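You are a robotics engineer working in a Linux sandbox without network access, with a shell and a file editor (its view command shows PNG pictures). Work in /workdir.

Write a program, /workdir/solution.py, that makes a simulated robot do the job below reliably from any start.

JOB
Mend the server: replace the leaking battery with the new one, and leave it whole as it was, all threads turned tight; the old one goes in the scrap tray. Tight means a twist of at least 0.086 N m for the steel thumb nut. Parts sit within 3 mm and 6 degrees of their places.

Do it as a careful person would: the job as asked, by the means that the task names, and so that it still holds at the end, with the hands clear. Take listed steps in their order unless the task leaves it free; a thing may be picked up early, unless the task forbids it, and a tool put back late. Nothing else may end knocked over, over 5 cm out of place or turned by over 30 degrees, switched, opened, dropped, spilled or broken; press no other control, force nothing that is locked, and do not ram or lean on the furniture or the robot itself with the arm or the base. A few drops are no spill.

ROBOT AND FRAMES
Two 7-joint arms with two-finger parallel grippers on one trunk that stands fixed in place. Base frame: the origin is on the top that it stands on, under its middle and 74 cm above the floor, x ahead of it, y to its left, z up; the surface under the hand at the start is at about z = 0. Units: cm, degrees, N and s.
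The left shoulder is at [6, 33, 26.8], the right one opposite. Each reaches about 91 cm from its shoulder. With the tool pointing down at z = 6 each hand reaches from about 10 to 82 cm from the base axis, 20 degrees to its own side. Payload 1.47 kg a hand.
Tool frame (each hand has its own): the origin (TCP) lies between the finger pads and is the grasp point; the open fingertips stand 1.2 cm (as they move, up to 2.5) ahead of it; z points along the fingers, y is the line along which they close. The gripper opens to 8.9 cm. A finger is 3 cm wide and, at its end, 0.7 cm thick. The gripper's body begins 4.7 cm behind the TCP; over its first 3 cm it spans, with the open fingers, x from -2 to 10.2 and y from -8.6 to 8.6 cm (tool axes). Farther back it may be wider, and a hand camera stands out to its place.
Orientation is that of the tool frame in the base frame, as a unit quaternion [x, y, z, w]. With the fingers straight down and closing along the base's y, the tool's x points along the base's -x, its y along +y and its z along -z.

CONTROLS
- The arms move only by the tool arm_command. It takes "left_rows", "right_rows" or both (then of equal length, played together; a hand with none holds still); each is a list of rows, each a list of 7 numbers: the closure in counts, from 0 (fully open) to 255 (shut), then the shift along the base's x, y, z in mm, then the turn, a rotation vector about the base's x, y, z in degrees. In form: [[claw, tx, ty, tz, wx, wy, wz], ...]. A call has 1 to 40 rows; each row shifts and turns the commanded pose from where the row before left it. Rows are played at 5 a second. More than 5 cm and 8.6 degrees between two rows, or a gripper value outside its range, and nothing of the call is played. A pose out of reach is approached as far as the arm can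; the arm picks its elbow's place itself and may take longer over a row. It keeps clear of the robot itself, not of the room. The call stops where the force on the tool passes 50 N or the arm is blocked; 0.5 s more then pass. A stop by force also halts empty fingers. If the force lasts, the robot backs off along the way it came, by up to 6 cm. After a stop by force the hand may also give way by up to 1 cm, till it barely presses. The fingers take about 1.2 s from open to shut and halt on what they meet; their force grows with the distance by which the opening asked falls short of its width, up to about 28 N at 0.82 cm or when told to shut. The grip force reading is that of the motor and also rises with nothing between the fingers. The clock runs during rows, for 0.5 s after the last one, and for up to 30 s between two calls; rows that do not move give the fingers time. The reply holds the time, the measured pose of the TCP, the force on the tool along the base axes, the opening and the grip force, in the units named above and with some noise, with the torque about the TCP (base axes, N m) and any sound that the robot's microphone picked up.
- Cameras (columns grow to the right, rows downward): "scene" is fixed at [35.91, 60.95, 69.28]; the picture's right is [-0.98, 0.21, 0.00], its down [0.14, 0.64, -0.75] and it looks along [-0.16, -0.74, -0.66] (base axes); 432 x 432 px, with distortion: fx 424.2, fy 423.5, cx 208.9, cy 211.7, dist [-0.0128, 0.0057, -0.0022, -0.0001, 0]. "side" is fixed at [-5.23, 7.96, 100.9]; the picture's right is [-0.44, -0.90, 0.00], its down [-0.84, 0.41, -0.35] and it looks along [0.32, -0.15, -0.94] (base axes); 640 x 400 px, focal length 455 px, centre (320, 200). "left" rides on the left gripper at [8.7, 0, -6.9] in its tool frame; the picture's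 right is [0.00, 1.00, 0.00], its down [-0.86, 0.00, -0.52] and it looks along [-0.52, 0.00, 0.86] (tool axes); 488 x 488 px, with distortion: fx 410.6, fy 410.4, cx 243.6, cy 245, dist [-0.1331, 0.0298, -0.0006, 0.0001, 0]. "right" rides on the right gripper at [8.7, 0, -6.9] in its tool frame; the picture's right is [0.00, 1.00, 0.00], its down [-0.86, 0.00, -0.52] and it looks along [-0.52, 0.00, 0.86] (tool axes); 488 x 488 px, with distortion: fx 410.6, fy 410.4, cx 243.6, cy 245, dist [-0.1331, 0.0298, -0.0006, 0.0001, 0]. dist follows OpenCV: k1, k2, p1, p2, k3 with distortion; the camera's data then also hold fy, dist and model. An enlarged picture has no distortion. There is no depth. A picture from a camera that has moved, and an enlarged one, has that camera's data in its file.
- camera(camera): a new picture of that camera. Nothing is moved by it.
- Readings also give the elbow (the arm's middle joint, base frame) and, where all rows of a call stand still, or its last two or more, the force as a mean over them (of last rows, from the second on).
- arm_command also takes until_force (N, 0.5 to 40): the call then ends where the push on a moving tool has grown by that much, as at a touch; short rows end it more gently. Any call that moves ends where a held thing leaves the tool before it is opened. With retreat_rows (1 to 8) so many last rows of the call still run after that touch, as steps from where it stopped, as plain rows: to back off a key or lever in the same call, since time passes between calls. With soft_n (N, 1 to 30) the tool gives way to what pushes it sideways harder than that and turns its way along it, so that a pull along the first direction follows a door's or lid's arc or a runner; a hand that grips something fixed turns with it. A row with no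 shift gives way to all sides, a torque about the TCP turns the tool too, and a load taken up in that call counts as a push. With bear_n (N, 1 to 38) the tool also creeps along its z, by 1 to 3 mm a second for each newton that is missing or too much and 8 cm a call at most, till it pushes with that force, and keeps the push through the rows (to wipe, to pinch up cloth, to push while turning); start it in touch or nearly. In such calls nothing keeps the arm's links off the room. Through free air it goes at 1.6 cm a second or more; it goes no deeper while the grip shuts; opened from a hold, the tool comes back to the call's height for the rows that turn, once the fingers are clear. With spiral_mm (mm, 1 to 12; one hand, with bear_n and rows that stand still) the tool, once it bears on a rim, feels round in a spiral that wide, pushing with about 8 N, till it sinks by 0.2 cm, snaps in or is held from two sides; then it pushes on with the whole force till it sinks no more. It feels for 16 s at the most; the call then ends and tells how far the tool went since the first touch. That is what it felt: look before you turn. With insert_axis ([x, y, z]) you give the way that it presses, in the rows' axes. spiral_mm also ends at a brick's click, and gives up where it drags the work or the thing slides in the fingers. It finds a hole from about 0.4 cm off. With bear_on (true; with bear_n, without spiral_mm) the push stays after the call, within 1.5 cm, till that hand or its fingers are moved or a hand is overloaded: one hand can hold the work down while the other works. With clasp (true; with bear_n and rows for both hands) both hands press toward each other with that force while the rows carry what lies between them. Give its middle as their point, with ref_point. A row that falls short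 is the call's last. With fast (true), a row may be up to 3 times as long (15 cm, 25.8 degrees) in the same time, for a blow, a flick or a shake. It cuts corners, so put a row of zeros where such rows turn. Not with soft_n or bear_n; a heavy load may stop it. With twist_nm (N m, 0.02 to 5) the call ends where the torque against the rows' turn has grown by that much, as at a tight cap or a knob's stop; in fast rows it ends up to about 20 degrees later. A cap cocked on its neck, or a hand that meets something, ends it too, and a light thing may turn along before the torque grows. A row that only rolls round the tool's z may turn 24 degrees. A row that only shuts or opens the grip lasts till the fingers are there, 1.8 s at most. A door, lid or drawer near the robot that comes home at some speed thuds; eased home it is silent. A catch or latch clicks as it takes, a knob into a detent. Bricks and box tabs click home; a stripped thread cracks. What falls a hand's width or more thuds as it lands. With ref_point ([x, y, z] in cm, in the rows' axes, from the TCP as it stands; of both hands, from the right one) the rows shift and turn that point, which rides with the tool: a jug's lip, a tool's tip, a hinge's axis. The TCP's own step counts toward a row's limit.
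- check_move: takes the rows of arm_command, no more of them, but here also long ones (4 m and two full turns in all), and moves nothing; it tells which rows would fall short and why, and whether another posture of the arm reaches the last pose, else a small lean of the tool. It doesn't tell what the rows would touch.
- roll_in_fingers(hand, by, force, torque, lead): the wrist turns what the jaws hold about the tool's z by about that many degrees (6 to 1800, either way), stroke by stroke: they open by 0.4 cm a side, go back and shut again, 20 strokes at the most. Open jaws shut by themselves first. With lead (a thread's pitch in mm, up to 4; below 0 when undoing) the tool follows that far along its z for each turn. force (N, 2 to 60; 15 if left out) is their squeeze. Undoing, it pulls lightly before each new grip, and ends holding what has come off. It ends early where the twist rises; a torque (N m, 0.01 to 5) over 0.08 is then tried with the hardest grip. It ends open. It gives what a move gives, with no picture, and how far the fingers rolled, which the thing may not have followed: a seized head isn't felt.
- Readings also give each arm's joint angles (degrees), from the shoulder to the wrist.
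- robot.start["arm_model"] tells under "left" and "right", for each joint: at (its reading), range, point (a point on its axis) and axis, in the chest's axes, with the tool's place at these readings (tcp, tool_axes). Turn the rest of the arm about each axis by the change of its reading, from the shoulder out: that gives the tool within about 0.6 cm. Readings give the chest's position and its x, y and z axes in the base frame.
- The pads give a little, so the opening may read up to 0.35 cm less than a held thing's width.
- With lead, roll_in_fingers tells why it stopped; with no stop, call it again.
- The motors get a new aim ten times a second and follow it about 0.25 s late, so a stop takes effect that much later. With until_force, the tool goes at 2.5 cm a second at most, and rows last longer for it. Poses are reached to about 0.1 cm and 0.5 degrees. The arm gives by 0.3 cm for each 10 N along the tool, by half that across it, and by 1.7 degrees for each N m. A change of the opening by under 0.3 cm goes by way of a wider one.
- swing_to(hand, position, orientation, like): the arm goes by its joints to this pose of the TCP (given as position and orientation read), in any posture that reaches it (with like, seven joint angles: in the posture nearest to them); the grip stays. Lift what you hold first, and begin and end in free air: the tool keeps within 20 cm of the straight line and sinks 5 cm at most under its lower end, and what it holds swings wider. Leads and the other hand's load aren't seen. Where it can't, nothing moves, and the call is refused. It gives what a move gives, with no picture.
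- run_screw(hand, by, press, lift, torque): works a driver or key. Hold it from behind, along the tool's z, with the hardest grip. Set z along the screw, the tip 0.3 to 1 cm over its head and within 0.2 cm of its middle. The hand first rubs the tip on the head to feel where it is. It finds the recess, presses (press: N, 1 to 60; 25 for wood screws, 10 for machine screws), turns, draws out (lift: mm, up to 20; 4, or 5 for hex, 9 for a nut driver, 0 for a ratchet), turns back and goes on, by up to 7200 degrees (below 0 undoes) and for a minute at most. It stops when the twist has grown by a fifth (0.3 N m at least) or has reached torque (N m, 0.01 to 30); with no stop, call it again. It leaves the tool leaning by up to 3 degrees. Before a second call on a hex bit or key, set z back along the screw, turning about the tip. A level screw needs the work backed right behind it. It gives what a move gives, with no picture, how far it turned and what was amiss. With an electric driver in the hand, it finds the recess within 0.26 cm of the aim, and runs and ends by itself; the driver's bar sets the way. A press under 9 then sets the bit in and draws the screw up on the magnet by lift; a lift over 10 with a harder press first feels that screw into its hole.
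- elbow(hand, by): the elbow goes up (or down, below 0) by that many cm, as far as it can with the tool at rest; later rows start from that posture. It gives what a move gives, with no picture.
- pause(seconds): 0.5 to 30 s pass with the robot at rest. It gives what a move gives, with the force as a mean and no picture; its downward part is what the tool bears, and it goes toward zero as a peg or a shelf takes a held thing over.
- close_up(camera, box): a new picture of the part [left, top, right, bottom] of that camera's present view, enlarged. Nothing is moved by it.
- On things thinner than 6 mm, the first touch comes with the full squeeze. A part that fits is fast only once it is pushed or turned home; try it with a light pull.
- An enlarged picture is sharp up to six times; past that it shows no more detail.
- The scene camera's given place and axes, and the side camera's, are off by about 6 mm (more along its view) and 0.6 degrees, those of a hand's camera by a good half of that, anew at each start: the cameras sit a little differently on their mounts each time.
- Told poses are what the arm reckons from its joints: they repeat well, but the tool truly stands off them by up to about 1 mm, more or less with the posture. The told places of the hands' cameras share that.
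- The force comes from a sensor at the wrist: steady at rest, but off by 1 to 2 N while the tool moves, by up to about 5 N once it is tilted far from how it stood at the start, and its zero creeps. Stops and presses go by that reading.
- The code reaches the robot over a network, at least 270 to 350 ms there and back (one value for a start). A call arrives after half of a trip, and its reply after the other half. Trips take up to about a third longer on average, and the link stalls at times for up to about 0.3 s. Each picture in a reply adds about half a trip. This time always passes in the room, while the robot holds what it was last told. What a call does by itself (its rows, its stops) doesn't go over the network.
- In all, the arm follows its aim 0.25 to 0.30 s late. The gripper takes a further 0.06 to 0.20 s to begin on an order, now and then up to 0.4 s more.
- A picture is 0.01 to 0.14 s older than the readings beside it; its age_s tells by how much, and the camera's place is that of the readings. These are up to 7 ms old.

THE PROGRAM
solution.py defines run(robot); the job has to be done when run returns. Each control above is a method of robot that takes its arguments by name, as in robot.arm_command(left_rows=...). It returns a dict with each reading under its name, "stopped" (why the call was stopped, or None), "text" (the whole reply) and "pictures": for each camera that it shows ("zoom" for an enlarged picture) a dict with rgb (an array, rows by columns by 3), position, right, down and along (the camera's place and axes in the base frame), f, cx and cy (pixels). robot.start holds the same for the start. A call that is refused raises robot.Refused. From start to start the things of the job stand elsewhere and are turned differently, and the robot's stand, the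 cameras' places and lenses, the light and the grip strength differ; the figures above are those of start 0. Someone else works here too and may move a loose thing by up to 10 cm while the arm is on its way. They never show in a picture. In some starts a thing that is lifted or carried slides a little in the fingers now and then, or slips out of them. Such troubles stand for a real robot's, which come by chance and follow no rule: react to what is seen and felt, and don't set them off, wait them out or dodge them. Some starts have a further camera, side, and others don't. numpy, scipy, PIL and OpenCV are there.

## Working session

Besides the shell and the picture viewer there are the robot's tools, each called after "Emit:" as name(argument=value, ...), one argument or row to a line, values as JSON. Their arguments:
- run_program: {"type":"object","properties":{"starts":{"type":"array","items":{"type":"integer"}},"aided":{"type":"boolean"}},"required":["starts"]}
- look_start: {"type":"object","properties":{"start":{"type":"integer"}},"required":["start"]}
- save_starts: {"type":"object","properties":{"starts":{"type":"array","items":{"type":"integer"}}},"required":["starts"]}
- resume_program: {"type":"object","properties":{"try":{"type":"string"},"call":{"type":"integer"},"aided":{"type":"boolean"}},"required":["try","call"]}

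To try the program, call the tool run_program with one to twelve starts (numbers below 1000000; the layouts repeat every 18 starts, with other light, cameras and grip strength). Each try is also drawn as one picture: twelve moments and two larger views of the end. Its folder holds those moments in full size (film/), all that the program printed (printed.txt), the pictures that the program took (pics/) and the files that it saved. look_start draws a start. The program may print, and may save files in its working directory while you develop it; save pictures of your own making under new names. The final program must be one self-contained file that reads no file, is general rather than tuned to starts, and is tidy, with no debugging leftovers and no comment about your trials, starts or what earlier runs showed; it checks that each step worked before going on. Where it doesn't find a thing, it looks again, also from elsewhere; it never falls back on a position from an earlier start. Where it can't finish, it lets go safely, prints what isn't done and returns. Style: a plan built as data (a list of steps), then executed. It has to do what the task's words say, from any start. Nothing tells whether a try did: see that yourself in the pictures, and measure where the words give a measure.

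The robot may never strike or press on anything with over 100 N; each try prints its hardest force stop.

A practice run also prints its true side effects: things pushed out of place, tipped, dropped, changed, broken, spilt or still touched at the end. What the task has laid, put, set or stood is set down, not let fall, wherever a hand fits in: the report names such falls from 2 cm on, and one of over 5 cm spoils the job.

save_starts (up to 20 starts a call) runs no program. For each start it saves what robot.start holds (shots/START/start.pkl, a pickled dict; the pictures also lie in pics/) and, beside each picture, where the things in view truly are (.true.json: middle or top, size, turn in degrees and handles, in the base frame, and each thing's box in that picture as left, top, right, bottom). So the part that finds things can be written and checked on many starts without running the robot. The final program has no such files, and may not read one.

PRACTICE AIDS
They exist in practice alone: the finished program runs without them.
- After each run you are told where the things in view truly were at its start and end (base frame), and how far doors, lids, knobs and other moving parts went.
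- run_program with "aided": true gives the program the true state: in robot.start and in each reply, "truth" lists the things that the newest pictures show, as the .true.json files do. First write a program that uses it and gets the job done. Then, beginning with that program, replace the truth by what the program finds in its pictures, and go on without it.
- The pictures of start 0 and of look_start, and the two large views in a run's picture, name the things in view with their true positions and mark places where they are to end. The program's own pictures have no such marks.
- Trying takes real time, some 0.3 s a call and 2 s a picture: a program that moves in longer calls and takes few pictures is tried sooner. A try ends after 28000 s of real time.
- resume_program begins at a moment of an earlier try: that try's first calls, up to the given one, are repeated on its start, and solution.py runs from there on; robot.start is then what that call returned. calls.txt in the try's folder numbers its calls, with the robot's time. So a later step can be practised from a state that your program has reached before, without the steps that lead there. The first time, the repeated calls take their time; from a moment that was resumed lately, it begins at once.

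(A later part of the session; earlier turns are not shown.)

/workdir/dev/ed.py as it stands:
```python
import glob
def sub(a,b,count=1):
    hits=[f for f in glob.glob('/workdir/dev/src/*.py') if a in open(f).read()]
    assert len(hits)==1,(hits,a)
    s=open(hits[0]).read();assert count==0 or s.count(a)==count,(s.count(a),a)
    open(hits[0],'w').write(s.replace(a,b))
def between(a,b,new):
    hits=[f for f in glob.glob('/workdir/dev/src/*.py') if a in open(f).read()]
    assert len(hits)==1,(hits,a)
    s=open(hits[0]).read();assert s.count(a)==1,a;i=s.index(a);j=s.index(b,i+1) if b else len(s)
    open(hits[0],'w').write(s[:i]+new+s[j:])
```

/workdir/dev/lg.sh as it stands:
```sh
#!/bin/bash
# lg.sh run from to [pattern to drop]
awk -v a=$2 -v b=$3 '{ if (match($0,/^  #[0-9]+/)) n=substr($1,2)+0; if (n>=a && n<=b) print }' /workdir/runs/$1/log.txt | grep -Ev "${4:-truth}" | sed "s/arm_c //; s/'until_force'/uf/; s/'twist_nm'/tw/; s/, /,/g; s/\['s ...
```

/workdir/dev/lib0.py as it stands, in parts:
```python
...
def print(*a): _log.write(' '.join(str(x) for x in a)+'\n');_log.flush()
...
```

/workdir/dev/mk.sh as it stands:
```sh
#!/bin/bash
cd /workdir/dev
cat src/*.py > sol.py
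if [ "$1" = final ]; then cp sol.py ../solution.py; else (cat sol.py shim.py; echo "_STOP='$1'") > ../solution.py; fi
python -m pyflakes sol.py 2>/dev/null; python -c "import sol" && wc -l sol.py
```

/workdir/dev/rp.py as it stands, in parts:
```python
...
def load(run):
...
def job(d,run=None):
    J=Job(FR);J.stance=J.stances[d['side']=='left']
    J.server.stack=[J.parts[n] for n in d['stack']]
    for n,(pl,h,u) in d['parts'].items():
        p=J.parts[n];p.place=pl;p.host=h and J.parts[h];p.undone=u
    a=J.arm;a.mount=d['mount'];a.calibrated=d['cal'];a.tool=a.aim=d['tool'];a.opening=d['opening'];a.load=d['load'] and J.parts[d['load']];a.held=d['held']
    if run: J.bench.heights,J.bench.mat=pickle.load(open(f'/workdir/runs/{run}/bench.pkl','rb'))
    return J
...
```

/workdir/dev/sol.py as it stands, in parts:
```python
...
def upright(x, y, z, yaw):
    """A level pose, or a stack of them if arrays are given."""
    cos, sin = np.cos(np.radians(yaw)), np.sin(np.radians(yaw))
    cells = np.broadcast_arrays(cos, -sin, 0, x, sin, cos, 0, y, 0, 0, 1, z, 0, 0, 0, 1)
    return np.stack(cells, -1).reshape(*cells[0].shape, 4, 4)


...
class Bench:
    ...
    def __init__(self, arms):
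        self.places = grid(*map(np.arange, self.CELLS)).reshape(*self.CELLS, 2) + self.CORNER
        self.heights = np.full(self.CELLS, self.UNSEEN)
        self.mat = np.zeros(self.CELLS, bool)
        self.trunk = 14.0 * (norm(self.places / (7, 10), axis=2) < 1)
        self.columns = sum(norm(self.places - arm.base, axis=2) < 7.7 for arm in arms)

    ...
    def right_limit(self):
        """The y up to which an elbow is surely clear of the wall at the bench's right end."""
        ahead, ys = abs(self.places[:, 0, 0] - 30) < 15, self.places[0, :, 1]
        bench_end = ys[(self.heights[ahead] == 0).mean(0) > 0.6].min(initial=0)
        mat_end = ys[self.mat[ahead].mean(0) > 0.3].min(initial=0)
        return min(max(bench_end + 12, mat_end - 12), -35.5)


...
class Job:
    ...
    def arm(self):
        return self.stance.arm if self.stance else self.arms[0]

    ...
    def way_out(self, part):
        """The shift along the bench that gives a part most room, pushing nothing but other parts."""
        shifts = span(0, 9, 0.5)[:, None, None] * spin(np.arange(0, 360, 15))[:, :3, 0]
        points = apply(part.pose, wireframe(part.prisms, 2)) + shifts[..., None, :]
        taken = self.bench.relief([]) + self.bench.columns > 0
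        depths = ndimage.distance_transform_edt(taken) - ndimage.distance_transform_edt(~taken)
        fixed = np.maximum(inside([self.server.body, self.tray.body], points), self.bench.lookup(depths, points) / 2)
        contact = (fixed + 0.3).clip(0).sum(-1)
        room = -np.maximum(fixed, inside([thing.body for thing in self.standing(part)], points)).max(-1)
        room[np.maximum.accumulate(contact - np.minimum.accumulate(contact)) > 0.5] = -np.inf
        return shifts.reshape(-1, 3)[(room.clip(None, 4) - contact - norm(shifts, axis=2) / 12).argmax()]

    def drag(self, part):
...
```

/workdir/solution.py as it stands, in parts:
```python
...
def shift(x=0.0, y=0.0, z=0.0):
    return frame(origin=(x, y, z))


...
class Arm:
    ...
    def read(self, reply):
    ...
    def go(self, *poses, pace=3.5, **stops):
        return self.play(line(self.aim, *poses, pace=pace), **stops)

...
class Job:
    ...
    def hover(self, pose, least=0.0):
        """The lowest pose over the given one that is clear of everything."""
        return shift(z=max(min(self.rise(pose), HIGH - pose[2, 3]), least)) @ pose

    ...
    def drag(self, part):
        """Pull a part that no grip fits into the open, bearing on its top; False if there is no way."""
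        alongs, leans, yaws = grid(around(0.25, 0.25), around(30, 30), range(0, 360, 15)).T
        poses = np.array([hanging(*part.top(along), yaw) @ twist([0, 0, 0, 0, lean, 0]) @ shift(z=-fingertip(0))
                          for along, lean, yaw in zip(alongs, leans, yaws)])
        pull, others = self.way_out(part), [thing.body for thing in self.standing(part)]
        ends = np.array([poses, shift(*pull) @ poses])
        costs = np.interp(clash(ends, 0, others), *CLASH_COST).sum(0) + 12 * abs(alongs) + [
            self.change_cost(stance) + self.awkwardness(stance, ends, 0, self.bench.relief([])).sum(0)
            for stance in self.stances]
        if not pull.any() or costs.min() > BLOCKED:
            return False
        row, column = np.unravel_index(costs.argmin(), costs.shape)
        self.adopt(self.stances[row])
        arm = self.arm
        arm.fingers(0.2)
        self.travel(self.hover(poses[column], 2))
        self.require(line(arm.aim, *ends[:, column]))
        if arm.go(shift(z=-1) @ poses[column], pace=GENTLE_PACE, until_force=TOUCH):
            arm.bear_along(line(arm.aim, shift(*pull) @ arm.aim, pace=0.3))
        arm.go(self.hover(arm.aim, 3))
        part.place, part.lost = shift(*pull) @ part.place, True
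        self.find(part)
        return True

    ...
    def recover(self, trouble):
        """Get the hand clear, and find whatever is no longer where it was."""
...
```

```bash
cd /workdir/dev; python - <<'EOF'
from ed import *
sub("(self.heights[ahead] == 0).mean(0) > 0.6]","(self.heights[ahead] == 0).mean(0) > 0.4]")
sub("self.places / (7, 10)","self.places / (7.5, 6.5)")
EOF
P='truth|camer|colour_sh|fit'; W=170 ./lg.sh 047_start256 500 680 "$P" | grep -vE "^  #[0-9]+ t|adopt|calibrate" | head -90;  grep -E "truth" ../runs/047_start256/log.txt | grep -o "#[0-9]* truth\|('newbatt[^)]*)" | paste -sd' ' | sed 's/#/\n#/g' | grep newbatt | awk '{k=$4 $5; if(k!=p) print; p=k}'
```

```text
 = views_round new battery 27 -> v496,500,504,508 
 = sightings v496,500,504,508 new battery [  3.57 -18.02] -> (<4.07 -19.02 0.00 y0.0 t0.0,0.0>) 
 = run -> (<4.18 -18.90 -0.08 y5.6 t-0.9,0.3> 0.71) (4.9s)
 > views_round new battery 12.86 -1
 = views_round new battery 12.86 -1 -> v513,518,522,526 
 = run -> (<4.22 -18.94 -0.02 y6.1 t-1.2,1.7> 0.61) (4.7s)
 = found <4.20 -18.91 0.00 y6.1 t0.0,0.0> -> None 
 = drag new battery -> True (13.9s)
 = choose new battery -> 22.69 False rightF G3.7E <26.21 -25.89 0.96 y-72.5 t0.0,-0.0> True 
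 = choose new battery -> 22.69 False rightF G3.7E <26.21 -25.89 0.96 y-72.5 t0.0,-0.0> True (8.7s)
 > inspect new battery <4.20 -18.91 3.37 y6.1 T180.0>
 > grasp new battery G3.7E
  #535 CHECK right hand would fall short: row 2 (row 2: the arm would meet the robot's body; short by 1.4 cm and 0.0 degrees; no clear posture reaches the last pose from 
!! SETBACK the right arm cannot reach there
 > recover the right arm cannot reach there
 = choose new battery -> 20.16 False rightF G3.7E <26.21 -25.89 0.96 y-72.5 t0.0,-0.0> True 
 = choose new battery -> 20.16 False rightF G3.7E <26.21 -25.89 0.96 y-72.5 t0.0,-0.0> True (8.2s)
 > inspect new battery <4.15 -18.86 3.36 y-173.5 T180.0>
  #538 CHECK right hand would fall short: row 3,4 (row 3: the arm would meet the robot's body; short by 1.9 cm and 0.0 degrees; another posture of the arm reaches the las
  #539 CHECK right hand would fall short: row 3,4 (row 3: the arm would meet the robot's body; short by 1.9 cm and 0.0 degrees; another posture of the arm reaches the las
  #540 CHECK right hand would fall short: row 3,4 (row 3: the arm would meet the robot's body; short by 1.9 cm and 0.0 degrees; another posture of the arm reaches the las
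  #541 CHECK right hand would fall short: row 3,4 (row 3: the arm would meet the robot's body; short by 1.9 cm and 0.0 degrees; another posture of the arm reaches the las
  #542 CHECK right hand would fall short: row 3,4 (row 3: the arm would meet the robot's body; short by 1.9 cm and 0.0 degrees; another posture of the arm reaches the las
  #543 CHECK right hand would fall short: row 3,4,5 (row 3: the arm would meet the robot's body; short by 2.7 cm and 0.0 degrees; another posture of the arm reaches the l
!! SETBACK the right arm cannot reach there
 > recover the right arm cannot reach there
 = choose new battery -> 21.66 False rightF G3.7E <26.21 -25.89 0.96 y-72.5 t0.0,-0.0> True 
 = choose new battery -> 21.66 False rightF G3.7E <26.21 -25.89 0.96 y-72.5 t0.0,-0.0> True (8.8s)
 > inspect new battery <4.15 -18.86 3.36 y-173.5 T180.0>
  #546 CHECK right hand would fall short: row 3,4 (row 3: the arm would meet the robot's body; short by 2.8 cm and 0.0 degrees; another posture of the arm reaches the las
  #547 CHECK right hand would fall short: row 3,4 (row 3: the arm would meet the robot's body; short by 2.8 cm and 0.0 degrees; another posture of the arm reaches the las
  #548 CHECK right hand would fall short: row 3,4 (row 3: the arm would meet the robot's body; short by 2.8 cm and 0.0 degrees; another posture of the arm reaches the las
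  #549 CHECK right hand would fall short: row 3,4 (row 3: the arm would meet the robot's body; short by 2.8 cm and 0.0 degrees; another posture of the arm reaches the las
  #550 CHECK right hand would fall short: row 3,4 (row 3: the arm would meet the robot's body; short by 2.8 cm and 0.0 degrees; another posture of the arm reaches the las
  #551 CHECK right hand would fall short: row 2,3,4,5 (row 2: the arm would meet the robot's body; short by 0.8 cm and 0.0 degrees; another posture of the arm reaches the
!! SETBACK the right arm cannot reach there
 > recover the right arm cannot reach there
 = choose new battery -> 24.16 False rightF G3.7E <26.21 -25.89 0.96 y-72.5 t0.0,-0.0> True 
 = choose new battery -> 24.16 False rightF G3.7E <26.21 -25.89 0.96 y-72.5 t0.0,-0.0> True (7.9s)
 > inspect new battery <4.15 -18.86 3.36 y-173.5 T180.0>
  #554 CHECK right hand would fall short: row 2,3,4,36,37 (row 2: the arm would meet the robot's body; short by 2.0 cm and 0.0 degrees; another posture of the arm reaches
  #555 CHECK right hand would fall short: row 2,3,4,36,37 (row 2: the arm would meet the robot's body; short by 2.0 cm and 0.0 degrees; another posture of the arm reaches
  #556 CHECK right hand would fall short: row 2,3,4,36,37 (row 2: the arm would meet the robot's body; short by 2.0 cm and 0.0 degrees; another posture of the arm reaches
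  #557 CHECK right hand would fall short: row 2,3,4,36,37 (row 2: the arm would meet the robot's body; short by 2.0 cm and 0.0 degrees; another posture of the arm reaches
  #558 CHECK right hand would fall short: row 2,3,4,36,37 (row 2: the arm would meet the robot's body; short by 2.0 cm and 0.0 degrees; another posture of the arm reaches
  #559 CHECK right hand would fall short: row 2,3,4,5,8,37,38,39 (row 2: the arm would meet the robot's body; short by 2.9 cm and 0.0 degrees; another posture of the arm 
!! SETBACK the right arm cannot reach there
 > recover the right arm cannot reach there
 = choose new battery -> 27.66 True rightF G3.7E <26.21 -25.89 0.96 y-72.5 t0.0,-0.0> True 
 = choose new battery -> 27.66 True rightF G3.7E <26.21 -25.89 0.96 y-72.5 t0.0,-0.0> True (7.4s)
 > drag new battery
 = way_out new battery -> [-2.17  1.25  0.  ] 
  #563 CHECK right hand would fall short: row 15 (row 15: the arm would meet the robot's body; short by 2.2 cm and 0.0 degrees; another posture of the arm reaches the las
  #564 CHECK right hand would fall short: row 15 (row 15: the arm would meet the robot's body; short by 2.2 cm and 0.0 degrees; another posture of the arm reaches the las
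  #565 CHECK right hand would fall short: row 16 (row 16: the arm would meet the robot's body; short by 1.9 cm and 0.0 degrees; another posture of the arm reaches the las
!! SETBACK the right arm cannot reach there
 > recover the right arm cannot reach there
 = choose new battery -> 32.16 True rightF G3.7E <26.21 -25.89 0.96 y-72.5 t0.0,-0.0> True 
 = choose new battery -> 32.16 True rightF G3.7E <26.21 -25.89 0.96 y-72.5 t0.0,-0.0> True (7.4s)
 > drag new battery
 = way_out new battery -> [-2.17  1.25  0.  ] 
  #569 CHECK right hand would fall short: row 30 (row 30: the arm would meet the robot's body; short by 1.1 cm and 0.0 degrees; another posture of the arm reaches the las
  #570 CHECK right hand would fall short: row 30 (row 30: the arm would meet the robot's body; short by 1.1 cm and 0.0 degrees; another posture of the arm reaches the las
 > find new battery
 > views_round new battery 27
 = views_round new battery 27 -> v586,590,594,598 
 = sightings v586,590,594,598 new battery [  1.99 -17.61] -> (<1.99 -17.61 0.00 y0.0 t0.0,0.0>) 
 = run -> (<2.06 -17.98 -0.02 y5.6 t0.3,5.3> 0.62) (4.6s)
 > views_round new battery 13.07 -1
 = views_round new battery 13.07 -1 -> () 
 = run -> (<2.05 -17.98 -0.02 y-174.4 t0.4,5.3> 0.62) (4.3s)
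 > views_round new battery 13.08 -1
 = views_round new battery 13.08 -1 -> () 
 = run -> (<2.05 -17.98 -0.02 y-174.4 t0.4,5.3> 0.62) (4.3s)
 > views_round new battery 13.08 -1
 = views_round new battery 13.08 -1 -> () 
  #599 CHECK right hand would fall short: row 4 (row 4: the arm would meet the robot's body; short by 0.7 cm and 0.0 degrees; another posture of the arm reaches the last 
  #600 CHECK right hand would fall short: row 4 (row 4: the arm would meet the robot's body; short by 0.7 cm and 0.0 degrees; another posture of the arm reaches the last 
  #601 CHECK right hand would fall short: row 4 (row 4: the arm would meet the robot's body; short by 0.7 cm and 0.0 degrees; another posture of the arm reaches the last 
!! SETBACK the right arm cannot reach there
 > recover the right arm cannot reach there
 > find new battery
 > views_round new battery 27
  #604 CHECK right hand would fall short: row 3 (row 3: the arm would meet the robot's body; short by 0.7 cm and 0.0 degrees; another posture of the arm reaches the last 
 = views_round new battery 27 -> v608 
 = sightings v608 new battery [  1.99 -17.61] -> (<1.99 -17.61 0.00 y0.0 t0.0,0.0>) 
 = run -> (<1.63 -18.44 -1.32 y4.8 t2.6,3.3> 0.52) (1.2s)
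 > views_round new battery 11.83 -1
 = views_round new battery 11.83 -1 -> () 
 = run -> (<1.71 -18.35 -1.10 y5.4 t2.0,3.2> 0.53) (1.2s)
#5 truth ('newbatt', [9.4, -18.7, 1.0], 9.0, 0) 
#111 truth ('newbatt', [8.3, -22.6, 1.0], 4.0, 0) 
#496 truth ('newbatt', [4.2, -18.9, 1.0], 6.0, 0) 
#586 truth ('newbatt', [2.2, -17.7, 1.0], 6.0, 0) 
```

```bash
cd /workdir/dev; python - <<'EOF'
from ed import *
sub('''"""The shift along the bench that gives a part most room, pushing nothing but other parts."""''','''"""The shift that gives a part most room within the arms' reach, pushing nothing but other parts."""''')
sub('''        return shifts.reshape(-1, 3)[(room.clip(None, 4) - contact - norm(shifts, axis=2) / 12).argmax()]
''','''        ends = (part.middle + shifts)[..., :2]
        from_base = np.min([norm(ends - arm.base, axis=2) for arm in self.arms], 0)
        ease = (from_base.clip(None, 18) + ends[..., 0].clip(None, 12)) / 3
        return shifts.reshape(-1, 3)[(room.clip(None, 4) + ease - contact - norm(shifts, axis=2) / 12).argmax()]
''')
EOF
./mk.sh ""; cat > t40.py <<'EOF'
from rp import *
r='047_start256';D=load(r)
J=job(D[max(k for k in D if k<480)],r);p=J.spare
for x,y,yaw in [(8.3,-22.6,4),(9.4,-25,10),(14,-30,60),(12,-41,20),(9,-44,177),(5,-22,10),(3,-15,10),(16,31,-60),(10,23,0)]:
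    p.place=upright(x,y,0,yaw);print(x,y,J.way_out(p))
EOF
python t40.py; grep "STEP screw" ../runs/047_start257/log.txt; grep "STEP put in" ../runs/047_start256/log.txt
```

```text
2122 sol.py
8.3 -22.6 [5.63 3.25 0.  ]
9.4 -25 [5.3 5.3 0. ]
14 -30 [ 6.01 -6.01  0.  ]
12 -41 [7.79 4.5  0.  ]
9 -44 [-2.9  -0.78  0.  ]
5 -22 [8.69 2.33 0.  ]
3 -15 [9. 0. 0.]
16 31 [ 2.33 -8.69  0.  ]
10 23 [ 3.75 -6.5   0.  ]
== STEP screw the left nut on tight call 570
== STEP screw the right nut on tight call 687
== STEP put in the new battery call 479
```

```bash
cd /workdir/dev; python rs.py "047_start257:687:screw the right nut on" "047_start256:479:put in the new"
```

```text
(no output)
```

Emit:
resume_program(
  try="047_start257",
  call=687,
  aided=true,
)

```text
start 257: the program ran to its end; ended at 1508 s after 106 calls; force stops 0; side effects: none; picture: runs/048_start257/film.png
truly, at the start (base frame, cm): new battery middle [16.1, -8.8, 1.0], turned -55.0 degrees; server cover middle [11.2, 13.3, 5.7], turned -120.0 degrees; steel thumb nut middle [14.0, 18.0, 8.5], turned -120.0 degrees; steel thumb nut middle [8.5, 8.5, 8.5], turned -120.0 degrees; scrap tray top [29.5, 15.4, 0.3], turned 135.0 degrees; server leaflet middle [60.9, 3.2, 13.3], turned -89.0 degrees; coffee mug middle [47.0, 52.0, 4.8], turned 168.0 degrees; scrap tray middle [29.5, 15.4, 1.5], turned 135.0 degrees
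truly, at the end (base frame, cm): server base middle [9.7, 13.7, 4.4], turned -124.0 degrees; new battery middle [9.7, 13.7, 2.0], turned -124.0 degrees; server cover middle [9.7, 13.6, 5.7], turned -125.0 degrees; steel thumb nut middle [12.8, 18.2, 8.5], turned 39.0 degrees; steel thumb nut middle [6.5, 9.1, 8.5], turned -53.0 degrees; leaking battery middle [29.3, 15.4, 1.4], turned -45.0 degrees; scrap tray top [29.5, 15.4, 0.3], turned 135.0 degrees; scrap tray middle [29.5, 15.4, 1.5], turned 135.0 degrees
screw the right nut on tight None
setbacks: [] cpu 4 wall 330
```

Emit:
resume_program(
  try="047_start256",
  call=479,
  aided=true,
)

```text
start 256: the program ran to its end; ended at 1238 s after 140 calls; force stops 0; side effects: none; picture: runs/049_start256/film.png
truly, at the start (base frame, cm): server base middle [26.2, -25.9, 4.4], turned -73.0 degrees; new battery middle [9.4, -18.7, 1.0], turned 9.0 degrees; server cover middle [26.2, -25.9, 5.7], turned -73.0 degrees; steel thumb nut middle [24.6, -20.6, 8.5], turned -73.0 degrees; steel thumb nut middle [27.8, -31.2, 8.5], turned -73.0 degrees; scrap tray top [16.5, -48.8, 0.3], turned -6.0 degrees; box file middle [59.5, -75.0, 18.0], turned -90.0 degrees; server leaflet middle [52.1, -25.7, 13.3], turned -106.0 degrees; scrap tray middle [16.5, -48.8, 1.5], turned -6.0 degrees; coffee mug middle [42.1, 22.0, 4.8], turned 168.0 degrees
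truly, at the end (base frame, cm): server base middle [26.1, -26.0, 4.4], turned -72.0 degrees; new battery middle [26.1, -26.0, 2.0], turned -72.0 degrees; battery clamp middle [26.1, -8.0, 1.4], turned -120.0 degrees; main board middle [12.1, -8.0, 1.1], turned -120.0 degrees; drive board middle [38.0, -5.9, 0.8], turned -90.0 degrees; server cover middle [26.0, 4.0, 4.7], turned 0.0 degrees; steel thumb nut middle [32.0, -11.9, 0.7], turned 148.0 degrees; steel thumb nut middle [18.0, -11.9, 0.7], turned 118.0 degrees; leaking battery middle [15.0, -46.5, 1.4], turned -5.0 degrees; server leaflet middle [52.1, -25.7, 13.3], turned -106.0 degrees; scrap tray middle [14.7, -46.5, 1.5], turned -5.0 degrees
put in the new battery None
setbacks: ['#9 the new battery is not where it was', '#57 the left arm did not get there'] cpu 43 wall 325
```

```bash
cd /workdir/dev; W=330 ./lg.sh 049_start256 53 58 'truth'; ./mk.sh final; awk 'length>120{print FILENAME": "FNR}' ../solution.py; python - <<'EOF'
import ast,re,collections
s=open('/workdir/solution.py').read();t=ast.parse(s)
c=collections.Counter(re.findall(r'[A-Za-z_]\w*',s))
names=set()
for n in ast.walk(t):
    if isinstance(n,(ast.FunctionDef,ast.ClassDef)): names.add(n.name)
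    if isinstance(n,ast.Name) and isinstance(n.ctx,ast.Store): names.add(n.id)
    if isinstance(n,ast.Attribute) and isinstance(n.ctx,ast.Store): names.add(n.attr)
print('unused',[n for n in names if c[n]<2])
EOF
grep -nE "#|print\(|open\(" ../solution.py | cut -c1-150; cp -r src old/src_050; cp ../solution.py old/solution_050.py
```

```text
  #54 t1071 l 22 {uf: 3.0} <8.77 -21.37 4.76 y60.0 T150.0> w 0.2 F [-0.1,0.5,1.4] Tz -0.02 q [44,29,42,132,18,2,119] el [17,18,50] STOP in row 12 (left hand): the force on the tool changed by as much as was asked; the commanded pose now l 
  #55 t1076 l 24 {'bear_n': 4.0} <14.63 -18.33 4.74 y59.7 T149.5> w 0.0 F [-1.8,-1.8,9.0] Tz 0.01 q [28,29,49,135,19,4,110] el [19,21,51]  
  #56 t1078 l 1  <14.63 -18.33 4.74 y59.7 T149.5> w 0.0 F [-1.6,-2.0,9.3] Tz -0.02 q [28,29,49,135,19,4,110] el [19,21,51]  
  #57 t1079 l 1  <14.69 -18.22 6.52 y59.7 T149.3> w 0.2 F [-0.3,0.7,0.9] Tz -0.01 q [25,26,52,136,20,6,110] el [19,22,52] STOP in row 1 (left hand): the held thing left the tool; the commanded pose is now the measured one 
!! SETBACK the left arm did not get there
 > recover the left arm did not get there
  #58 t1080 l 1  <14.70 -18.19 6.51 y59.6 T149.4> w 1.12 F [-0.5,0.6,0.9] Tz 0.0 q [25,26,52,136,20,6,110] el [19,22,52]  
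2122 sol.py
unused []
29:# ---------------------------------------------------------------------------- geometry
137:# ---------------------------------------------------------------------------- the things
179:        # Each row: a point on an edge, its direction, the normals of its two faces, a weight.
406:# Patches that tell front from back: window and stripe, the side without ports, the longer line.
491:# ---------------------------------------------------------------------------- seeing
502:# Colours by greenness, warmth and lightness, all three on a log scale.
884:# ---------------------------------------------------------------------------- moving
1229:    def is_open(self, pose):
1257:# ---------------------------------------------------------------------------- the job
1307:    # ---- getting about
1406:    # ---- looking
1471:        for guess in [guess for guess in sightings(views, thing, centre, radius) if self.bench.is_open(guess)][:4]:
1595:    # ---- choosing
1692:    # ---- handling
1716:        arm.imprint = Imprint(arm.picture(), arm.tool @ arm.held, part.prisms)
1848:    # ---- nuts
1916:    # ---- the steps
2043:    # ---- setbacks
2092:                print(f"While clearing up: {setback}.")
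2095:# ---------------------------------------------------------------------------- the plan
2120:            print(f"Stopped: {trouble}. Not done: {'; '.join(left.words for left in PLAN[index:])}.")
2122:    print("The server is mended.")
```

```bash
cd /workdir/dev; python - <<'EOF'
from ed import *
sub('''        arm.go(self.hover(arm.aim, 3))
        part.place, part.lost = shift(*pull) @ part.place, True
''','''        part.place, part.lost = shift(*pull) @ part.place, True
        arm.go(self.hover(arm.aim, 3))
''')
EOF
./mk.sh final; cp -r src/* old/src_050/; cp ../solution.py old/solution_050.py; tail -5 ../solution.py
```

```text
2122 sol.py
        if trouble:
            job.give_up()
            print(f"Stopped: {trouble}. Not done: {'; '.join(left.words for left in PLAN[index:])}.")
            return
    print("The server is mended.")
```

Emit:
run_program(
  starts=[306,307,308,309,310,311,312,313,314,315,316,317],
)

```text
start 306: the program ran to its end; ended at 1253 s after 699 calls; force stops 0; side effects: none; picture: runs/050_start306/film.png
truly, at the start (base frame, cm): server base middle [16.5, -2.4, 4.4], turned -122.0 degrees; new battery middle [34.8, -3.1, 1.0], turned 162.0 degrees; main board middle [16.5, -2.4, 4.9], turned -122.0 degrees; server cover middle [16.5, -2.4, 5.7], turned -122.0 degrees; steel thumb nut middle [19.4, 2.3, 8.5], turned -122.0 degrees; steel thumb nut middle [13.6, -7.1, 8.5], turned -122.0 degrees; server leaflet middle [60.4, 0.4, 13.3], turned -95.0 degrees; scrap tray middle [27.4, -28.9, 1.5], turned -9.0 degrees; box file middle [64.5, -60.0, 18.0], turned -90.0 degrees; coffee mug middle [47.1, 37.0, 4.8], turned 168.0 degrees
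truly, at the end (base frame, cm): server base middle [15.2, -3.0, 4.4], turned -115.0 degrees; new battery middle [15.2, -3.1, 2.0], turned -114.0 degrees; main board middle [15.2, -3.0, 4.9], turned -115.0 degrees; server cover middle [15.2, -3.1, 5.7], turned -115.0 degrees; steel thumb nut middle [17.5, 2.0, 8.5], turned 83.0 degrees; steel thumb nut middle [12.9, -8.0, 8.5], turned 97.0 degrees; leaking battery middle [27.5, -29.3, 1.4], turned -9.0 degrees; scrap tray top [27.4, -28.9, 0.3], turned -9.0 degrees; server leaflet middle [60.4, 0.4, 13.3], turned -95.0 degrees
The server is mended.

start 307: the program ran to its end; ended at 1397 s after 737 calls; force stops 0; side effects: none; picture: runs/050_start307/film.png
truly, at the start (base frame, cm): server base middle [30.1, 20.5, 4.4], turned -127.0 degrees; new battery middle [18.3, 11.0, 1.0], turned -60.0 degrees; main board middle [30.1, 20.5, 4.9], turned -127.0 degrees; server cover middle [30.1, 20.5, 5.7], turned -127.0 degrees; steel thumb nut middle [33.4, 24.9, 8.5], turned -127.0 degrees; steel thumb nut middle [26.8, 16.1, 8.5], turned -127.0 degrees; scrap tray top [16.5, -12.4, 0.3], turned 36.0 degrees; coffee mug middle [47.1, 57.0, 4.8], turned 168.0 degrees; server leaflet middle [54.8, 25.2, 13.3], turned -89.0 degrees
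truly, at the end (base frame, cm): server base middle [29.2, 19.8, 4.4], turned -128.0 degrees; new battery middle [29.2, 19.8, 2.0], turned -128.0 degrees; main board middle [29.3, 19.8, 4.9], turned -128.0 degrees; server cover middle [29.3, 19.8, 5.7], turned -128.0 degrees; steel thumb nut middle [32.6, 24.2, 8.5], turned 16.0 degrees; steel thumb nut middle [25.9, 15.5, 8.5], turned 57.0 degrees; leaking battery middle [16.4, -12.2, 1.4], turned -144.0 degrees; scrap tray top [16.5, -12.4, 0.3], turned 36.0 degrees; server leaflet middle [54.8, 25.2, 13.3], turned -89.0 degrees; scrap tray middle [16.5, -12.4, 1.5], turned 36.0 degrees
The server is mended.

start 308: the program ran to its end; ended at 1389 s after 749 calls; force stops 0; side effects: none; picture: runs/050_start308/film.png
truly, at the start (base frame, cm): server base middle [17.4, 11.0, 4.4], turned -142.0 degrees; new battery middle [30.2, 9.7, 1.0], turned -100.0 degrees; main board middle [17.4, 11.0, 4.9], turned -142.0 degrees; server cover middle [17.4, 11.0, 5.7], turned -142.0 degrees; steel thumb nut middle [21.8, 14.4, 8.5], turned -142.0 degrees; steel thumb nut middle [13.1, 7.6, 8.5], turned -142.0 degrees; scrap tray top [21.4, -26.1, 0.3], turned 31.0 degrees; server leaflet middle [56.4, -4.8, 13.3], turned -83.0 degrees; coffee mug middle [47.0, 47.0, 4.8], turned 168.0 degrees
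truly, at the end (base frame, cm): server base middle [17.0, 12.0, 4.4], turned -138.0 degrees; new battery middle [16.9, 12.0, 2.0], turned -138.0 degrees; drive board middle [17.0, 12.0, 6.8], turned -138.0 degrees; server cover middle [17.0, 12.1, 5.7], turned -138.0 degrees; steel thumb nut middle [21.0, 15.7, 8.5], turned 143.0 degrees; steel thumb nut middle [12.9, 8.3, 8.5], turned -143.0 degrees; leaking battery middle [22.4, -25.5, 1.4], turned 31.0 degrees; scrap tray top [21.4, -26.1, 0.3], turned 31.0 degrees; server leaflet middle [56.4, -4.8, 13.3], turned -83.0 degrees; scrap tray middle [21.4, -26.1, 1.5], turned 31.0 degrees
The server is mended.

start 309: the program ran to its end; ended at 1285 s after 707 calls; force stops 0; side effects: none; picture: runs/050_start309/film.png
truly, at the start (base frame, cm): server base middle [31.1, 16.3, 4.4], turned -110.0 degrees; new battery middle [29.2, 1.0, 1.0], turned -53.0 degrees; main board middle [31.1, 16.3, 4.9], turned -110.0 degrees; server cover middle [31.1, 16.3, 5.7], turned -110.0 degrees; steel thumb nut middle [33.0, 21.5, 8.5], turned -110.0 degrees; steel thumb nut middle [29.3, 11.1, 8.5], turned -110.0 degrees; leaking battery middle [31.1, 16.3, 2.0], turned -110.0 degrees; scrap tray top [24.9, -24.7, 0.3], turned 21.0 degrees; coffee mug middle [47.1, 47.0, 4.8], turned 168.0 degrees; server leaflet middle [62.5, -0.3, 13.3], turned -91.0 degrees; pen pot middle [71.5, 48.0, 4.9], turned -90.0 degrees; scrap tray middle [24.9, -24.7, 1.5], turned 21.0 degrees
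truly, at the end (base frame, cm): server base middle [31.2, 16.1, 4.4], turned -113.0 degrees; new battery middle [31.3, 16.2, 2.0], turned -113.0 degrees; main board middle [31.2, 16.1, 4.9], turned -113.0 degrees; server cover middle [31.3, 16.1, 5.7], turned -113.0 degrees; steel thumb nut middle [33.4, 21.2, 8.5], turned 91.0 degrees; steel thumb nut middle [29.0, 11.1, 8.5], turned 101.0 degrees; leaking battery middle [25.1, -24.9, 1.4], turned 21.0 degrees; scrap tray top [24.9, -24.7, 0.3], turned 21.0 degrees; server leaflet middle [62.5, -0.3, 13.3], turned -91.0 degrees; scrap tray middle [24.9, -24.7, 1.5], turned 21.0 degrees
The server is mended.

start 310: the program ran to its end; ended at 1764 s after 882 calls; force stops 0; side effects: none; picture: runs/050_start310/film.png
truly, at the start (base frame, cm): server base middle [26.2, -25.9, 4.4], turned -73.0 degrees; new battery middle [9.4, -18.7, 1.0], turned 9.0 degrees; server cover middle [26.2, -25.9, 5.7], turned -73.0 degrees; steel thumb nut middle [24.6, -20.6, 8.5], turned -73.0 degrees; steel thumb nut middle [27.8, -31.1, 8.5], turned -73.0 degrees; scrap tray top [16.6, -48.8, 0.3], turned -6.0 degrees; server leaflet middle [52.1, -25.6, 13.3], turned -106.0 degrees; coffee mug middle [42.0, 22.0, 4.8], turned 168.0 degrees; box file middle [59.5, -75.0, 18.0], turned -90.0 degrees; pen pot middle [66.5, 23.0, 4.9], turned -90.0 degrees; scrap tray middle [16.6, -48.8, 1.5], turned -6.0 degrees
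truly, at the end (base frame, cm): server base middle [25.9, -25.7, 4.4], turned -73.0 degrees; server cover middle [25.9, -25.6, 5.7], turned -73.0 degrees; steel thumb nut middle [24.3, -20.4, 8.5], turned 145.0 degrees; steel thumb nut middle [27.6, -30.9, 8.5], turned 140.0 degrees; leaking battery middle [16.7, -48.6, 1.4], turned -6.0 degrees; scrap tray top [16.6, -48.8, 0.3], turned -6.0 degrees; coffee mug middle [42.0, 22.0, 4.8], turned 168.0 degrees; server leaflet middle [52.1, -25.6, 13.3], turned -106.0 degrees
The server is mended.

start 311: the program ran to its end; ended at 1463 s after 787 calls; force stops 0; side effects: none; picture: runs/050_start311/film.png
truly, at the start (base frame, cm): server base middle [11.3, 13.3, 4.4], turned -120.0 degrees; new battery middle [16.1, -8.8, 1.0], turned -55.0 degrees; server cover middle [11.3, 13.3, 5.7], turned -120.0 degrees; steel thumb nut middle [14.0, 18.0, 8.5], turned -120.0 degrees; steel thumb nut middle [8.5, 8.5, 8.5], turned -120.0 degrees; scrap tray top [29.5, 15.3, 0.3], turned 135.0 degrees; server leaflet middle [60.9, 3.2, 13.3], turned -89.0 degrees; scrap tray middle [29.5, 15.3, 1.5], turned 135.0 degrees; coffee mug middle [47.1, 52.0, 4.8], turned 168.0 degrees
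truly, at the end (base frame, cm): server base middle [11.8, 13.9, 4.4], turned -121.0 degrees; new battery middle [11.8, 13.9, 2.0], turned -121.0 degrees; server cover middle [11.9, 14.0, 5.7], turned -122.0 degrees; steel thumb nut middle [14.6, 18.6, 8.5], turned 134.0 degrees; steel thumb nut middle [9.0, 9.2, 8.5], turned -48.0 degrees; leaking battery middle [29.4, 15.5, 1.4], turned -46.0 degrees; scrap tray top [29.5, 15.3, 0.3], turned 135.0 degrees; server leaflet middle [60.9, 3.2, 13.3], turned -89.0 degrees; scrap tray middle [29.5, 15.3, 1.5], turned 135.0 degrees
The server is mended.

start 312: the program ran to its end; ended at 1664 s after 909 calls; force stops 0; side effects: none; picture: runs/050_start312/film.png
truly, at the start (base frame, cm): server base middle [31.3, 13.9, 4.4], turned -50.0 degrees; new battery middle [12.0, 6.1, 1.0], turned -144.0 degrees; server cover middle [31.3, 13.9, 5.7], turned -50.0 degrees; steel thumb nut middle [27.8, 18.1, 8.5], turned -50.0 degrees; steel thumb nut middle [34.9, 9.7, 8.5], turned -50.0 degrees; scrap tray top [22.0, -24.1, 0.3], turned -26.0 degrees; server leaflet middle [52.6, 3.2, 13.3], turned -84.0 degrees; coffee mug middle [47.1, 47.0, 4.8], turned 168.0 degrees; pen pot middle [71.5, 48.0, 4.9], turned -90.0 degrees; scrap tray middle [22.0, -24.1, 1.5], turned -26.0 degrees
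truly, at the end (base frame, cm): server base middle [30.9, 14.1, 4.4], turned -49.0 degrees; new battery middle [30.8, 14.1, 2.0], turned -49.0 degrees; server cover middle [30.8, 14.1, 5.7], turned -49.0 degrees; steel thumb nut middle [27.2, 18.3, 8.5], turned 159.0 degrees; steel thumb nut middle [34.5, 10.0, 8.5], turned 146.0 degrees; leaking battery middle [21.9, -24.2, 1.4], turned -25.0 degrees; scrap tray top [22.0, -24.1, 0.3], turned -26.0 degrees; server leaflet middle [52.6, 3.2, 13.3], turned -84.0 degrees; scrap tray middle [22.0, -24.1, 1.5], turned -26.0 degrees
The server is mended.

start 313: the program ran to its end; ended at 1557 s after 804 calls; force stops 0; side effects: none; picture: runs/050_start313/film.png
truly, at the start (base frame, cm): server base middle [27.2, 17.0, 4.4], turned -143.0 degrees; new battery middle [24.7, -2.7, 1.0], turned -42.0 degrees; server cover middle [27.2, 17.0, 5.7], turned -143.0 degrees; steel thumb nut middle [31.5, 20.4, 8.5], turned -143.0 degrees; steel thumb nut middle [22.8, 13.7, 8.5], turned -143.0 degrees; scrap tray top [16.6, -15.8, 0.3], turned 10.0 degrees; coffee mug middle [47.0, 52.0, 4.8], turned 168.0 degrees; server leaflet middle [51.9, 13.0, 13.3], turned -76.0 degrees; pen pot middle [71.5, 53.0, 4.9], turned -90.0 degrees
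truly, at the end (base frame, cm): server base middle [27.9, 18.0, 4.4], turned -144.0 degrees; new battery middle [27.9, 17.9, 2.0], turned -144.0 degrees; server cover middle [27.9, 18.0, 5.7], turned -144.0 degrees; steel thumb nut middle [32.3, 21.2, 8.5], turned 79.0 degrees; steel thumb nut middle [23.4, 14.7, 8.5], turned 69.0 degrees; leaking battery middle [16.9, -15.6, 1.4], turned 10.0 degrees; scrap tray top [16.6, -15.8, 0.3], turned 10.0 degrees; server leaflet middle [51.9, 13.0, 13.3], turned -76.0 degrees; scrap tray middle [16.6, -15.8, 1.5], turned 10.0 degrees
The server is mended.

start 314: the program ran to its end; ended at 1206 s after 684 calls; force stops 0; side effects: none; picture: runs/050_start314/film.png
truly, at the start (base frame, cm): server base middle [16.7, -7.3, 4.4], turned -168.0 degrees; new battery middle [31.2, -13.4, 1.0], turned 166.0 degrees; main board middle [16.7, -7.3, 4.9], turned -168.0 degrees; server cover middle [16.7, -7.3, 5.7], turned -168.0 degrees; steel thumb nut middle [22.1, -6.2, 8.5], turned -168.0 degrees; steel thumb nut middle [11.3, -8.5, 8.5], turned -168.0 degrees; leaking battery middle [16.7, -7.3, 2.0], turned -168.0 degrees; scrap tray top [28.8, -24.2, 0.3], turned -15.0 degrees; box file middle [64.5, -70.0, 18.0], turned -90.0 degrees; server leaflet middle [52.9, -15.5, 13.3], turned -76.0 degrees; scrap tray middle [28.8, -24.2, 1.5], turned -15.0 degrees
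truly, at the end (base frame, cm): server base middle [16.6, -6.5, 4.4], turned -167.0 degrees; new battery middle [16.6, -6.5, 2.0], turned -167.0 degrees; main board middle [16.6, -6.5, 4.9], turned -167.0 degrees; server cover middle [16.6, -6.6, 5.7], turned -168.0 degrees; steel thumb nut middle [22.0, -5.3, 8.5], turned 47.0 degrees; steel thumb nut middle [11.3, -7.7, 8.5], turned -15.0 degrees; leaking battery middle [28.7, -24.3, 1.4], turned 165.0 degrees; scrap tray top [28.8, -24.2, 0.3], turned -15.0 degrees; server leaflet middle [52.9, -15.5, 13.3], turned -76.0 degrees; scrap tray middle [28.8, -24.2, 1.5], turned -15.0 degrees
The server is mended.

start 315: the program ran to its end; ended at 1244 s after 670 calls; force stops 0; side effects: none; picture: runs/050_start315/film.png
truly, at the start (base frame, cm): server base middle [31.7, 22.6, 4.4], turned -78.0 degrees; new battery middle [21.7, 9.7, 1.0], turned 83.0 degrees; main board middle [31.7, 22.6, 4.9], turned -78.0 degrees; server cover middle [31.7, 22.6, 5.7], turned -78.0 degrees; steel thumb nut middle [30.6, 28.0, 8.5], turned -78.0 degrees; steel thumb nut middle [32.8, 17.2, 8.5], turned -78.0 degrees; scrap tray top [16.0, -15.5, 0.3], turned -37.0 degrees; coffee mug middle [47.1, 57.0, 4.8], turned 168.0 degrees; server leaflet middle [52.6, 15.7, 13.3], turned -96.0 degrees; pen pot middle [71.5, 58.0, 4.9], turned -90.0 degrees
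truly, at the end (base frame, cm): server base middle [31.9, 22.6, 4.4], turned -79.0 degrees; new battery middle [31.9, 22.5, 2.0], turned -79.0 degrees; main board middle [31.9, 22.6, 4.9], turned -80.0 degrees; server cover middle [32.0, 22.6, 5.7], turned -80.0 degrees; steel thumb nut middle [30.9, 28.0, 8.5], turned 135.0 degrees; steel thumb nut middle [32.9, 17.2, 8.5], turned 137.0 degrees; leaking battery middle [16.1, -15.6, 1.4], turned -35.0 degrees; scrap tray top [16.0, -15.5, 0.3], turned -37.0 degrees; server leaflet middle [52.6, 15.7, 13.3], turned -96.0 degrees; scrap tray middle [16.0, -15.5, 1.5], turned -37.0 degrees
The server is mended.

start 316: the program ran to its end; ended at 1562 s after 846 calls; force stops 0; side effects: none; picture: runs/050_start316/film.png
truly, at the start (base frame, cm): server base middle [34.4, -20.3, 4.4], turned -11.0 degrees; new battery middle [28.4, -9.9, 1.0], turned 117.0 degrees; server cover middle [34.4, -20.3, 5.7], turned -11.0 degrees; steel thumb nut middle [29.0, -19.3, 8.5], turned -11.0 degrees; steel thumb nut middle [39.8, -21.3, 8.5], turned -11.0 degrees; scrap tray top [24.8, -36.0, 0.3], turned -21.0 degrees; server leaflet middle [56.5, -16.8, 13.3], turned -94.0 degrees; box file middle [64.5, -70.0, 18.0], turned -90.0 degrees; scrap tray middle [24.8, -36.0, 1.5], turned -21.0 degrees; coffee mug middle [47.0, 27.0, 4.8], turned 168.0 degrees
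truly, at the end (base frame, cm): server base middle [34.4, -20.2, 4.4], turned -8.0 degrees; new battery middle [34.4, -20.2, 2.0], turned -8.0 degrees; server cover middle [34.5, -20.2, 5.7], turned -8.0 degrees; steel thumb nut middle [29.0, -19.4, 8.5], turned -164.0 degrees; steel thumb nut middle [39.8, -20.9, 8.5], turned 116.0 degrees; leaking battery middle [24.9, -36.1, 1.4], turned 160.0 degrees; scrap tray top [24.8, -36.0, 0.3], turned -21.0 degrees; server leaflet middle [56.5, -16.8, 13.3], turned -94.0 degrees; coffee mug middle [47.0, 27.0, 4.8], turned 168.0 degrees
The server is mended.

start 317: the program ran to its end; ended at 1842 s after 916 calls; force stops 0; side effects: none; picture: runs/050_start317/film.png
truly, at the start (base frame, cm): server base middle [21.5, -36.3, 4.4], turned -95.0 degrees; new battery middle [9.9, -50.8, 1.0], turned 177.0 degrees; main board middle [21.5, -36.3, 4.9], turned -95.0 degrees; server cover middle [21.5, -36.3, 5.7], turned -95.0 degrees; steel thumb nut middle [22.0, -30.9, 8.5], turned -95.0 degrees; steel thumb nut middle [21.0, -41.8, 8.5], turned -95.0 degrees; scrap tray top [28.7, -56.6, 0.3], turned 9.0 degrees; coffee mug middle [47.1, 7.0, 4.8], turned 168.0 degrees; pen pot middle [71.5, 8.0, 4.9], turned -90.0 degrees; scrap tray middle [28.7, -56.6, 1.5], turned 9.0 degrees
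truly, at the end (base frame, cm): server base middle [21.6, -36.4, 4.4], turned -99.0 degrees; new battery middle [21.7, -36.4, 2.0], turned -99.0 degrees; main board middle [21.6, -36.3, 4.9], turned -99.0 degrees; server cover middle [21.7, -36.3, 5.7], turned -99.0 degrees; steel thumb nut middle [22.5, -31.0, 8.5], turned -46.0 degrees; steel thumb nut middle [20.7, -41.8, 8.5], turned 95.0 degrees; leaking battery middle [28.7, -56.7, 1.4], turned -171.0 degrees; scrap tray top [28.7, -56.6, 0.3], turned 9.0 degrees; coffee mug middle [47.1, 7.0, 4.8], turned 168.0 degrees
The server is mended.
```

```bash
cd /workdir/runs; ls 050_start310; sed -n '1,6p' 050_start310/calls.txt | cut -c1-300; tail -25 050_start310/calls.txt | cut -c1-220; for r in 050_*; do echo $r $(grep -ci "held thing left" $r/calls.txt) $(grep -ciE "thud|crack" $r/calls.txt); done
```

```text
calls.txt
film
film.png
pics
printed.txt
solution.py
1 3.9 s swing_to
2 7.8 s swing_to
3 8.1 s check_move
4 12.8 s arm_command
5 13.2 s camera
6 13.7 s check_move
858 1720.1 s arm_command
859 1724.2 s arm_command
860 1728.7 s arm_command
861 1732.8 s arm_command
862 1735.7 s arm_command
863 1737.3 s arm_command
864 1738.4 s arm_command
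865 1740.5 s arm_command
866 1741.7 s arm_command
867 1742.9 s arm_command
868 1744.1 s arm_command
869 1745.6 s arm_command
870 1746.8 s arm_command
871 1747.9 s arm_command
872 1749.1 s arm_command
873 1750.2 s arm_command
874 1751.7 s arm_command
875 1752.8 s arm_command
876 1754.3 s arm_command
877 1754.7 s check_move
878 1755.1 s check_move
879 1758.1 s arm_command
880 1758.5 s camera
881 1759.2 s check_move
882 1764.0 s arm_command
050_start306 0 0
050_start307 0 0
050_start308 0 0
050_start309 0 0
050_start310 0 0
050_start311 0 0
050_start312 0 0
050_start313 0 0
050_start314 0 0
050_start315 0 0
050_start316 0 0
050_start317 0 0
```

View /workdir/runs/050_start310/film.png

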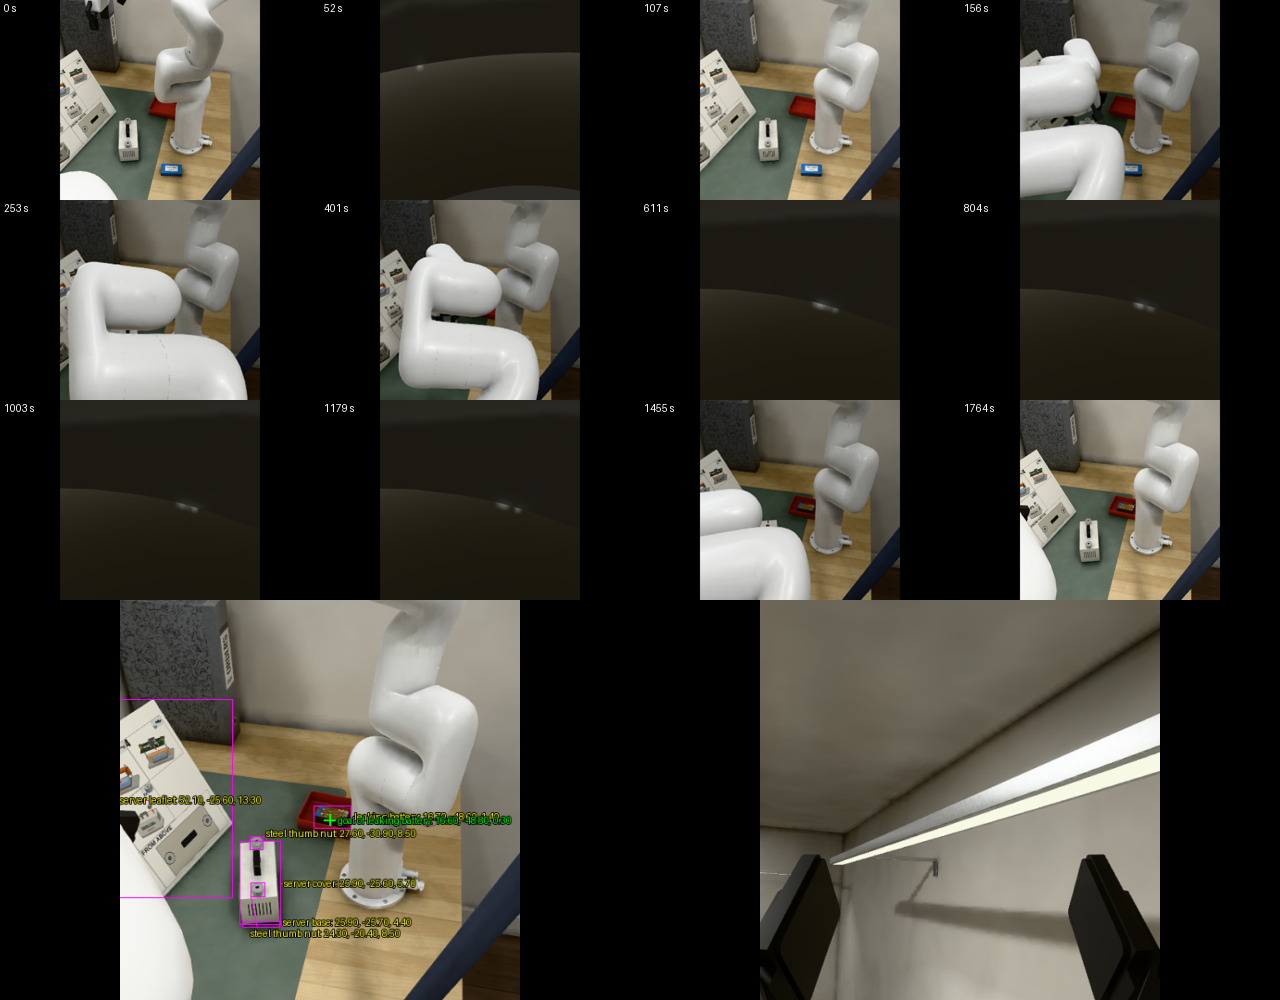

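```bash
cd /workdir/dev; python - <<'EOF'
from ed import *
sub('''                if trouble:
                    self.recover(trouble)
''','''                if trouble:
                    print(f"Trying again to {step.words}: {trouble}.")
                    self.recover(trouble)
''')
EOF
./mk.sh final; diff ../solution.py old/solution_050.py; cp ../solution.py old/solution_051.py; python - <<'EOF'
import glob,cv2,numpy as np
fs=sorted(glob.glob('/workdir/runs/050_start310/pics/*.png'));print(len(fs))
fs=fs[-48:]
ims=[cv2.resize(cv2.imread(f),(180,180)) for f in fs]
cv2.imwrite('/tmp/m310.png',np.vstack([np.hstack(ims[i:i+8]) for i in range(0,48,8)]))
EOF
```

```text
2123 sol.py
2073d2072
<                     print(f"Trying again to {step.words}: {trouble}.")
129
```

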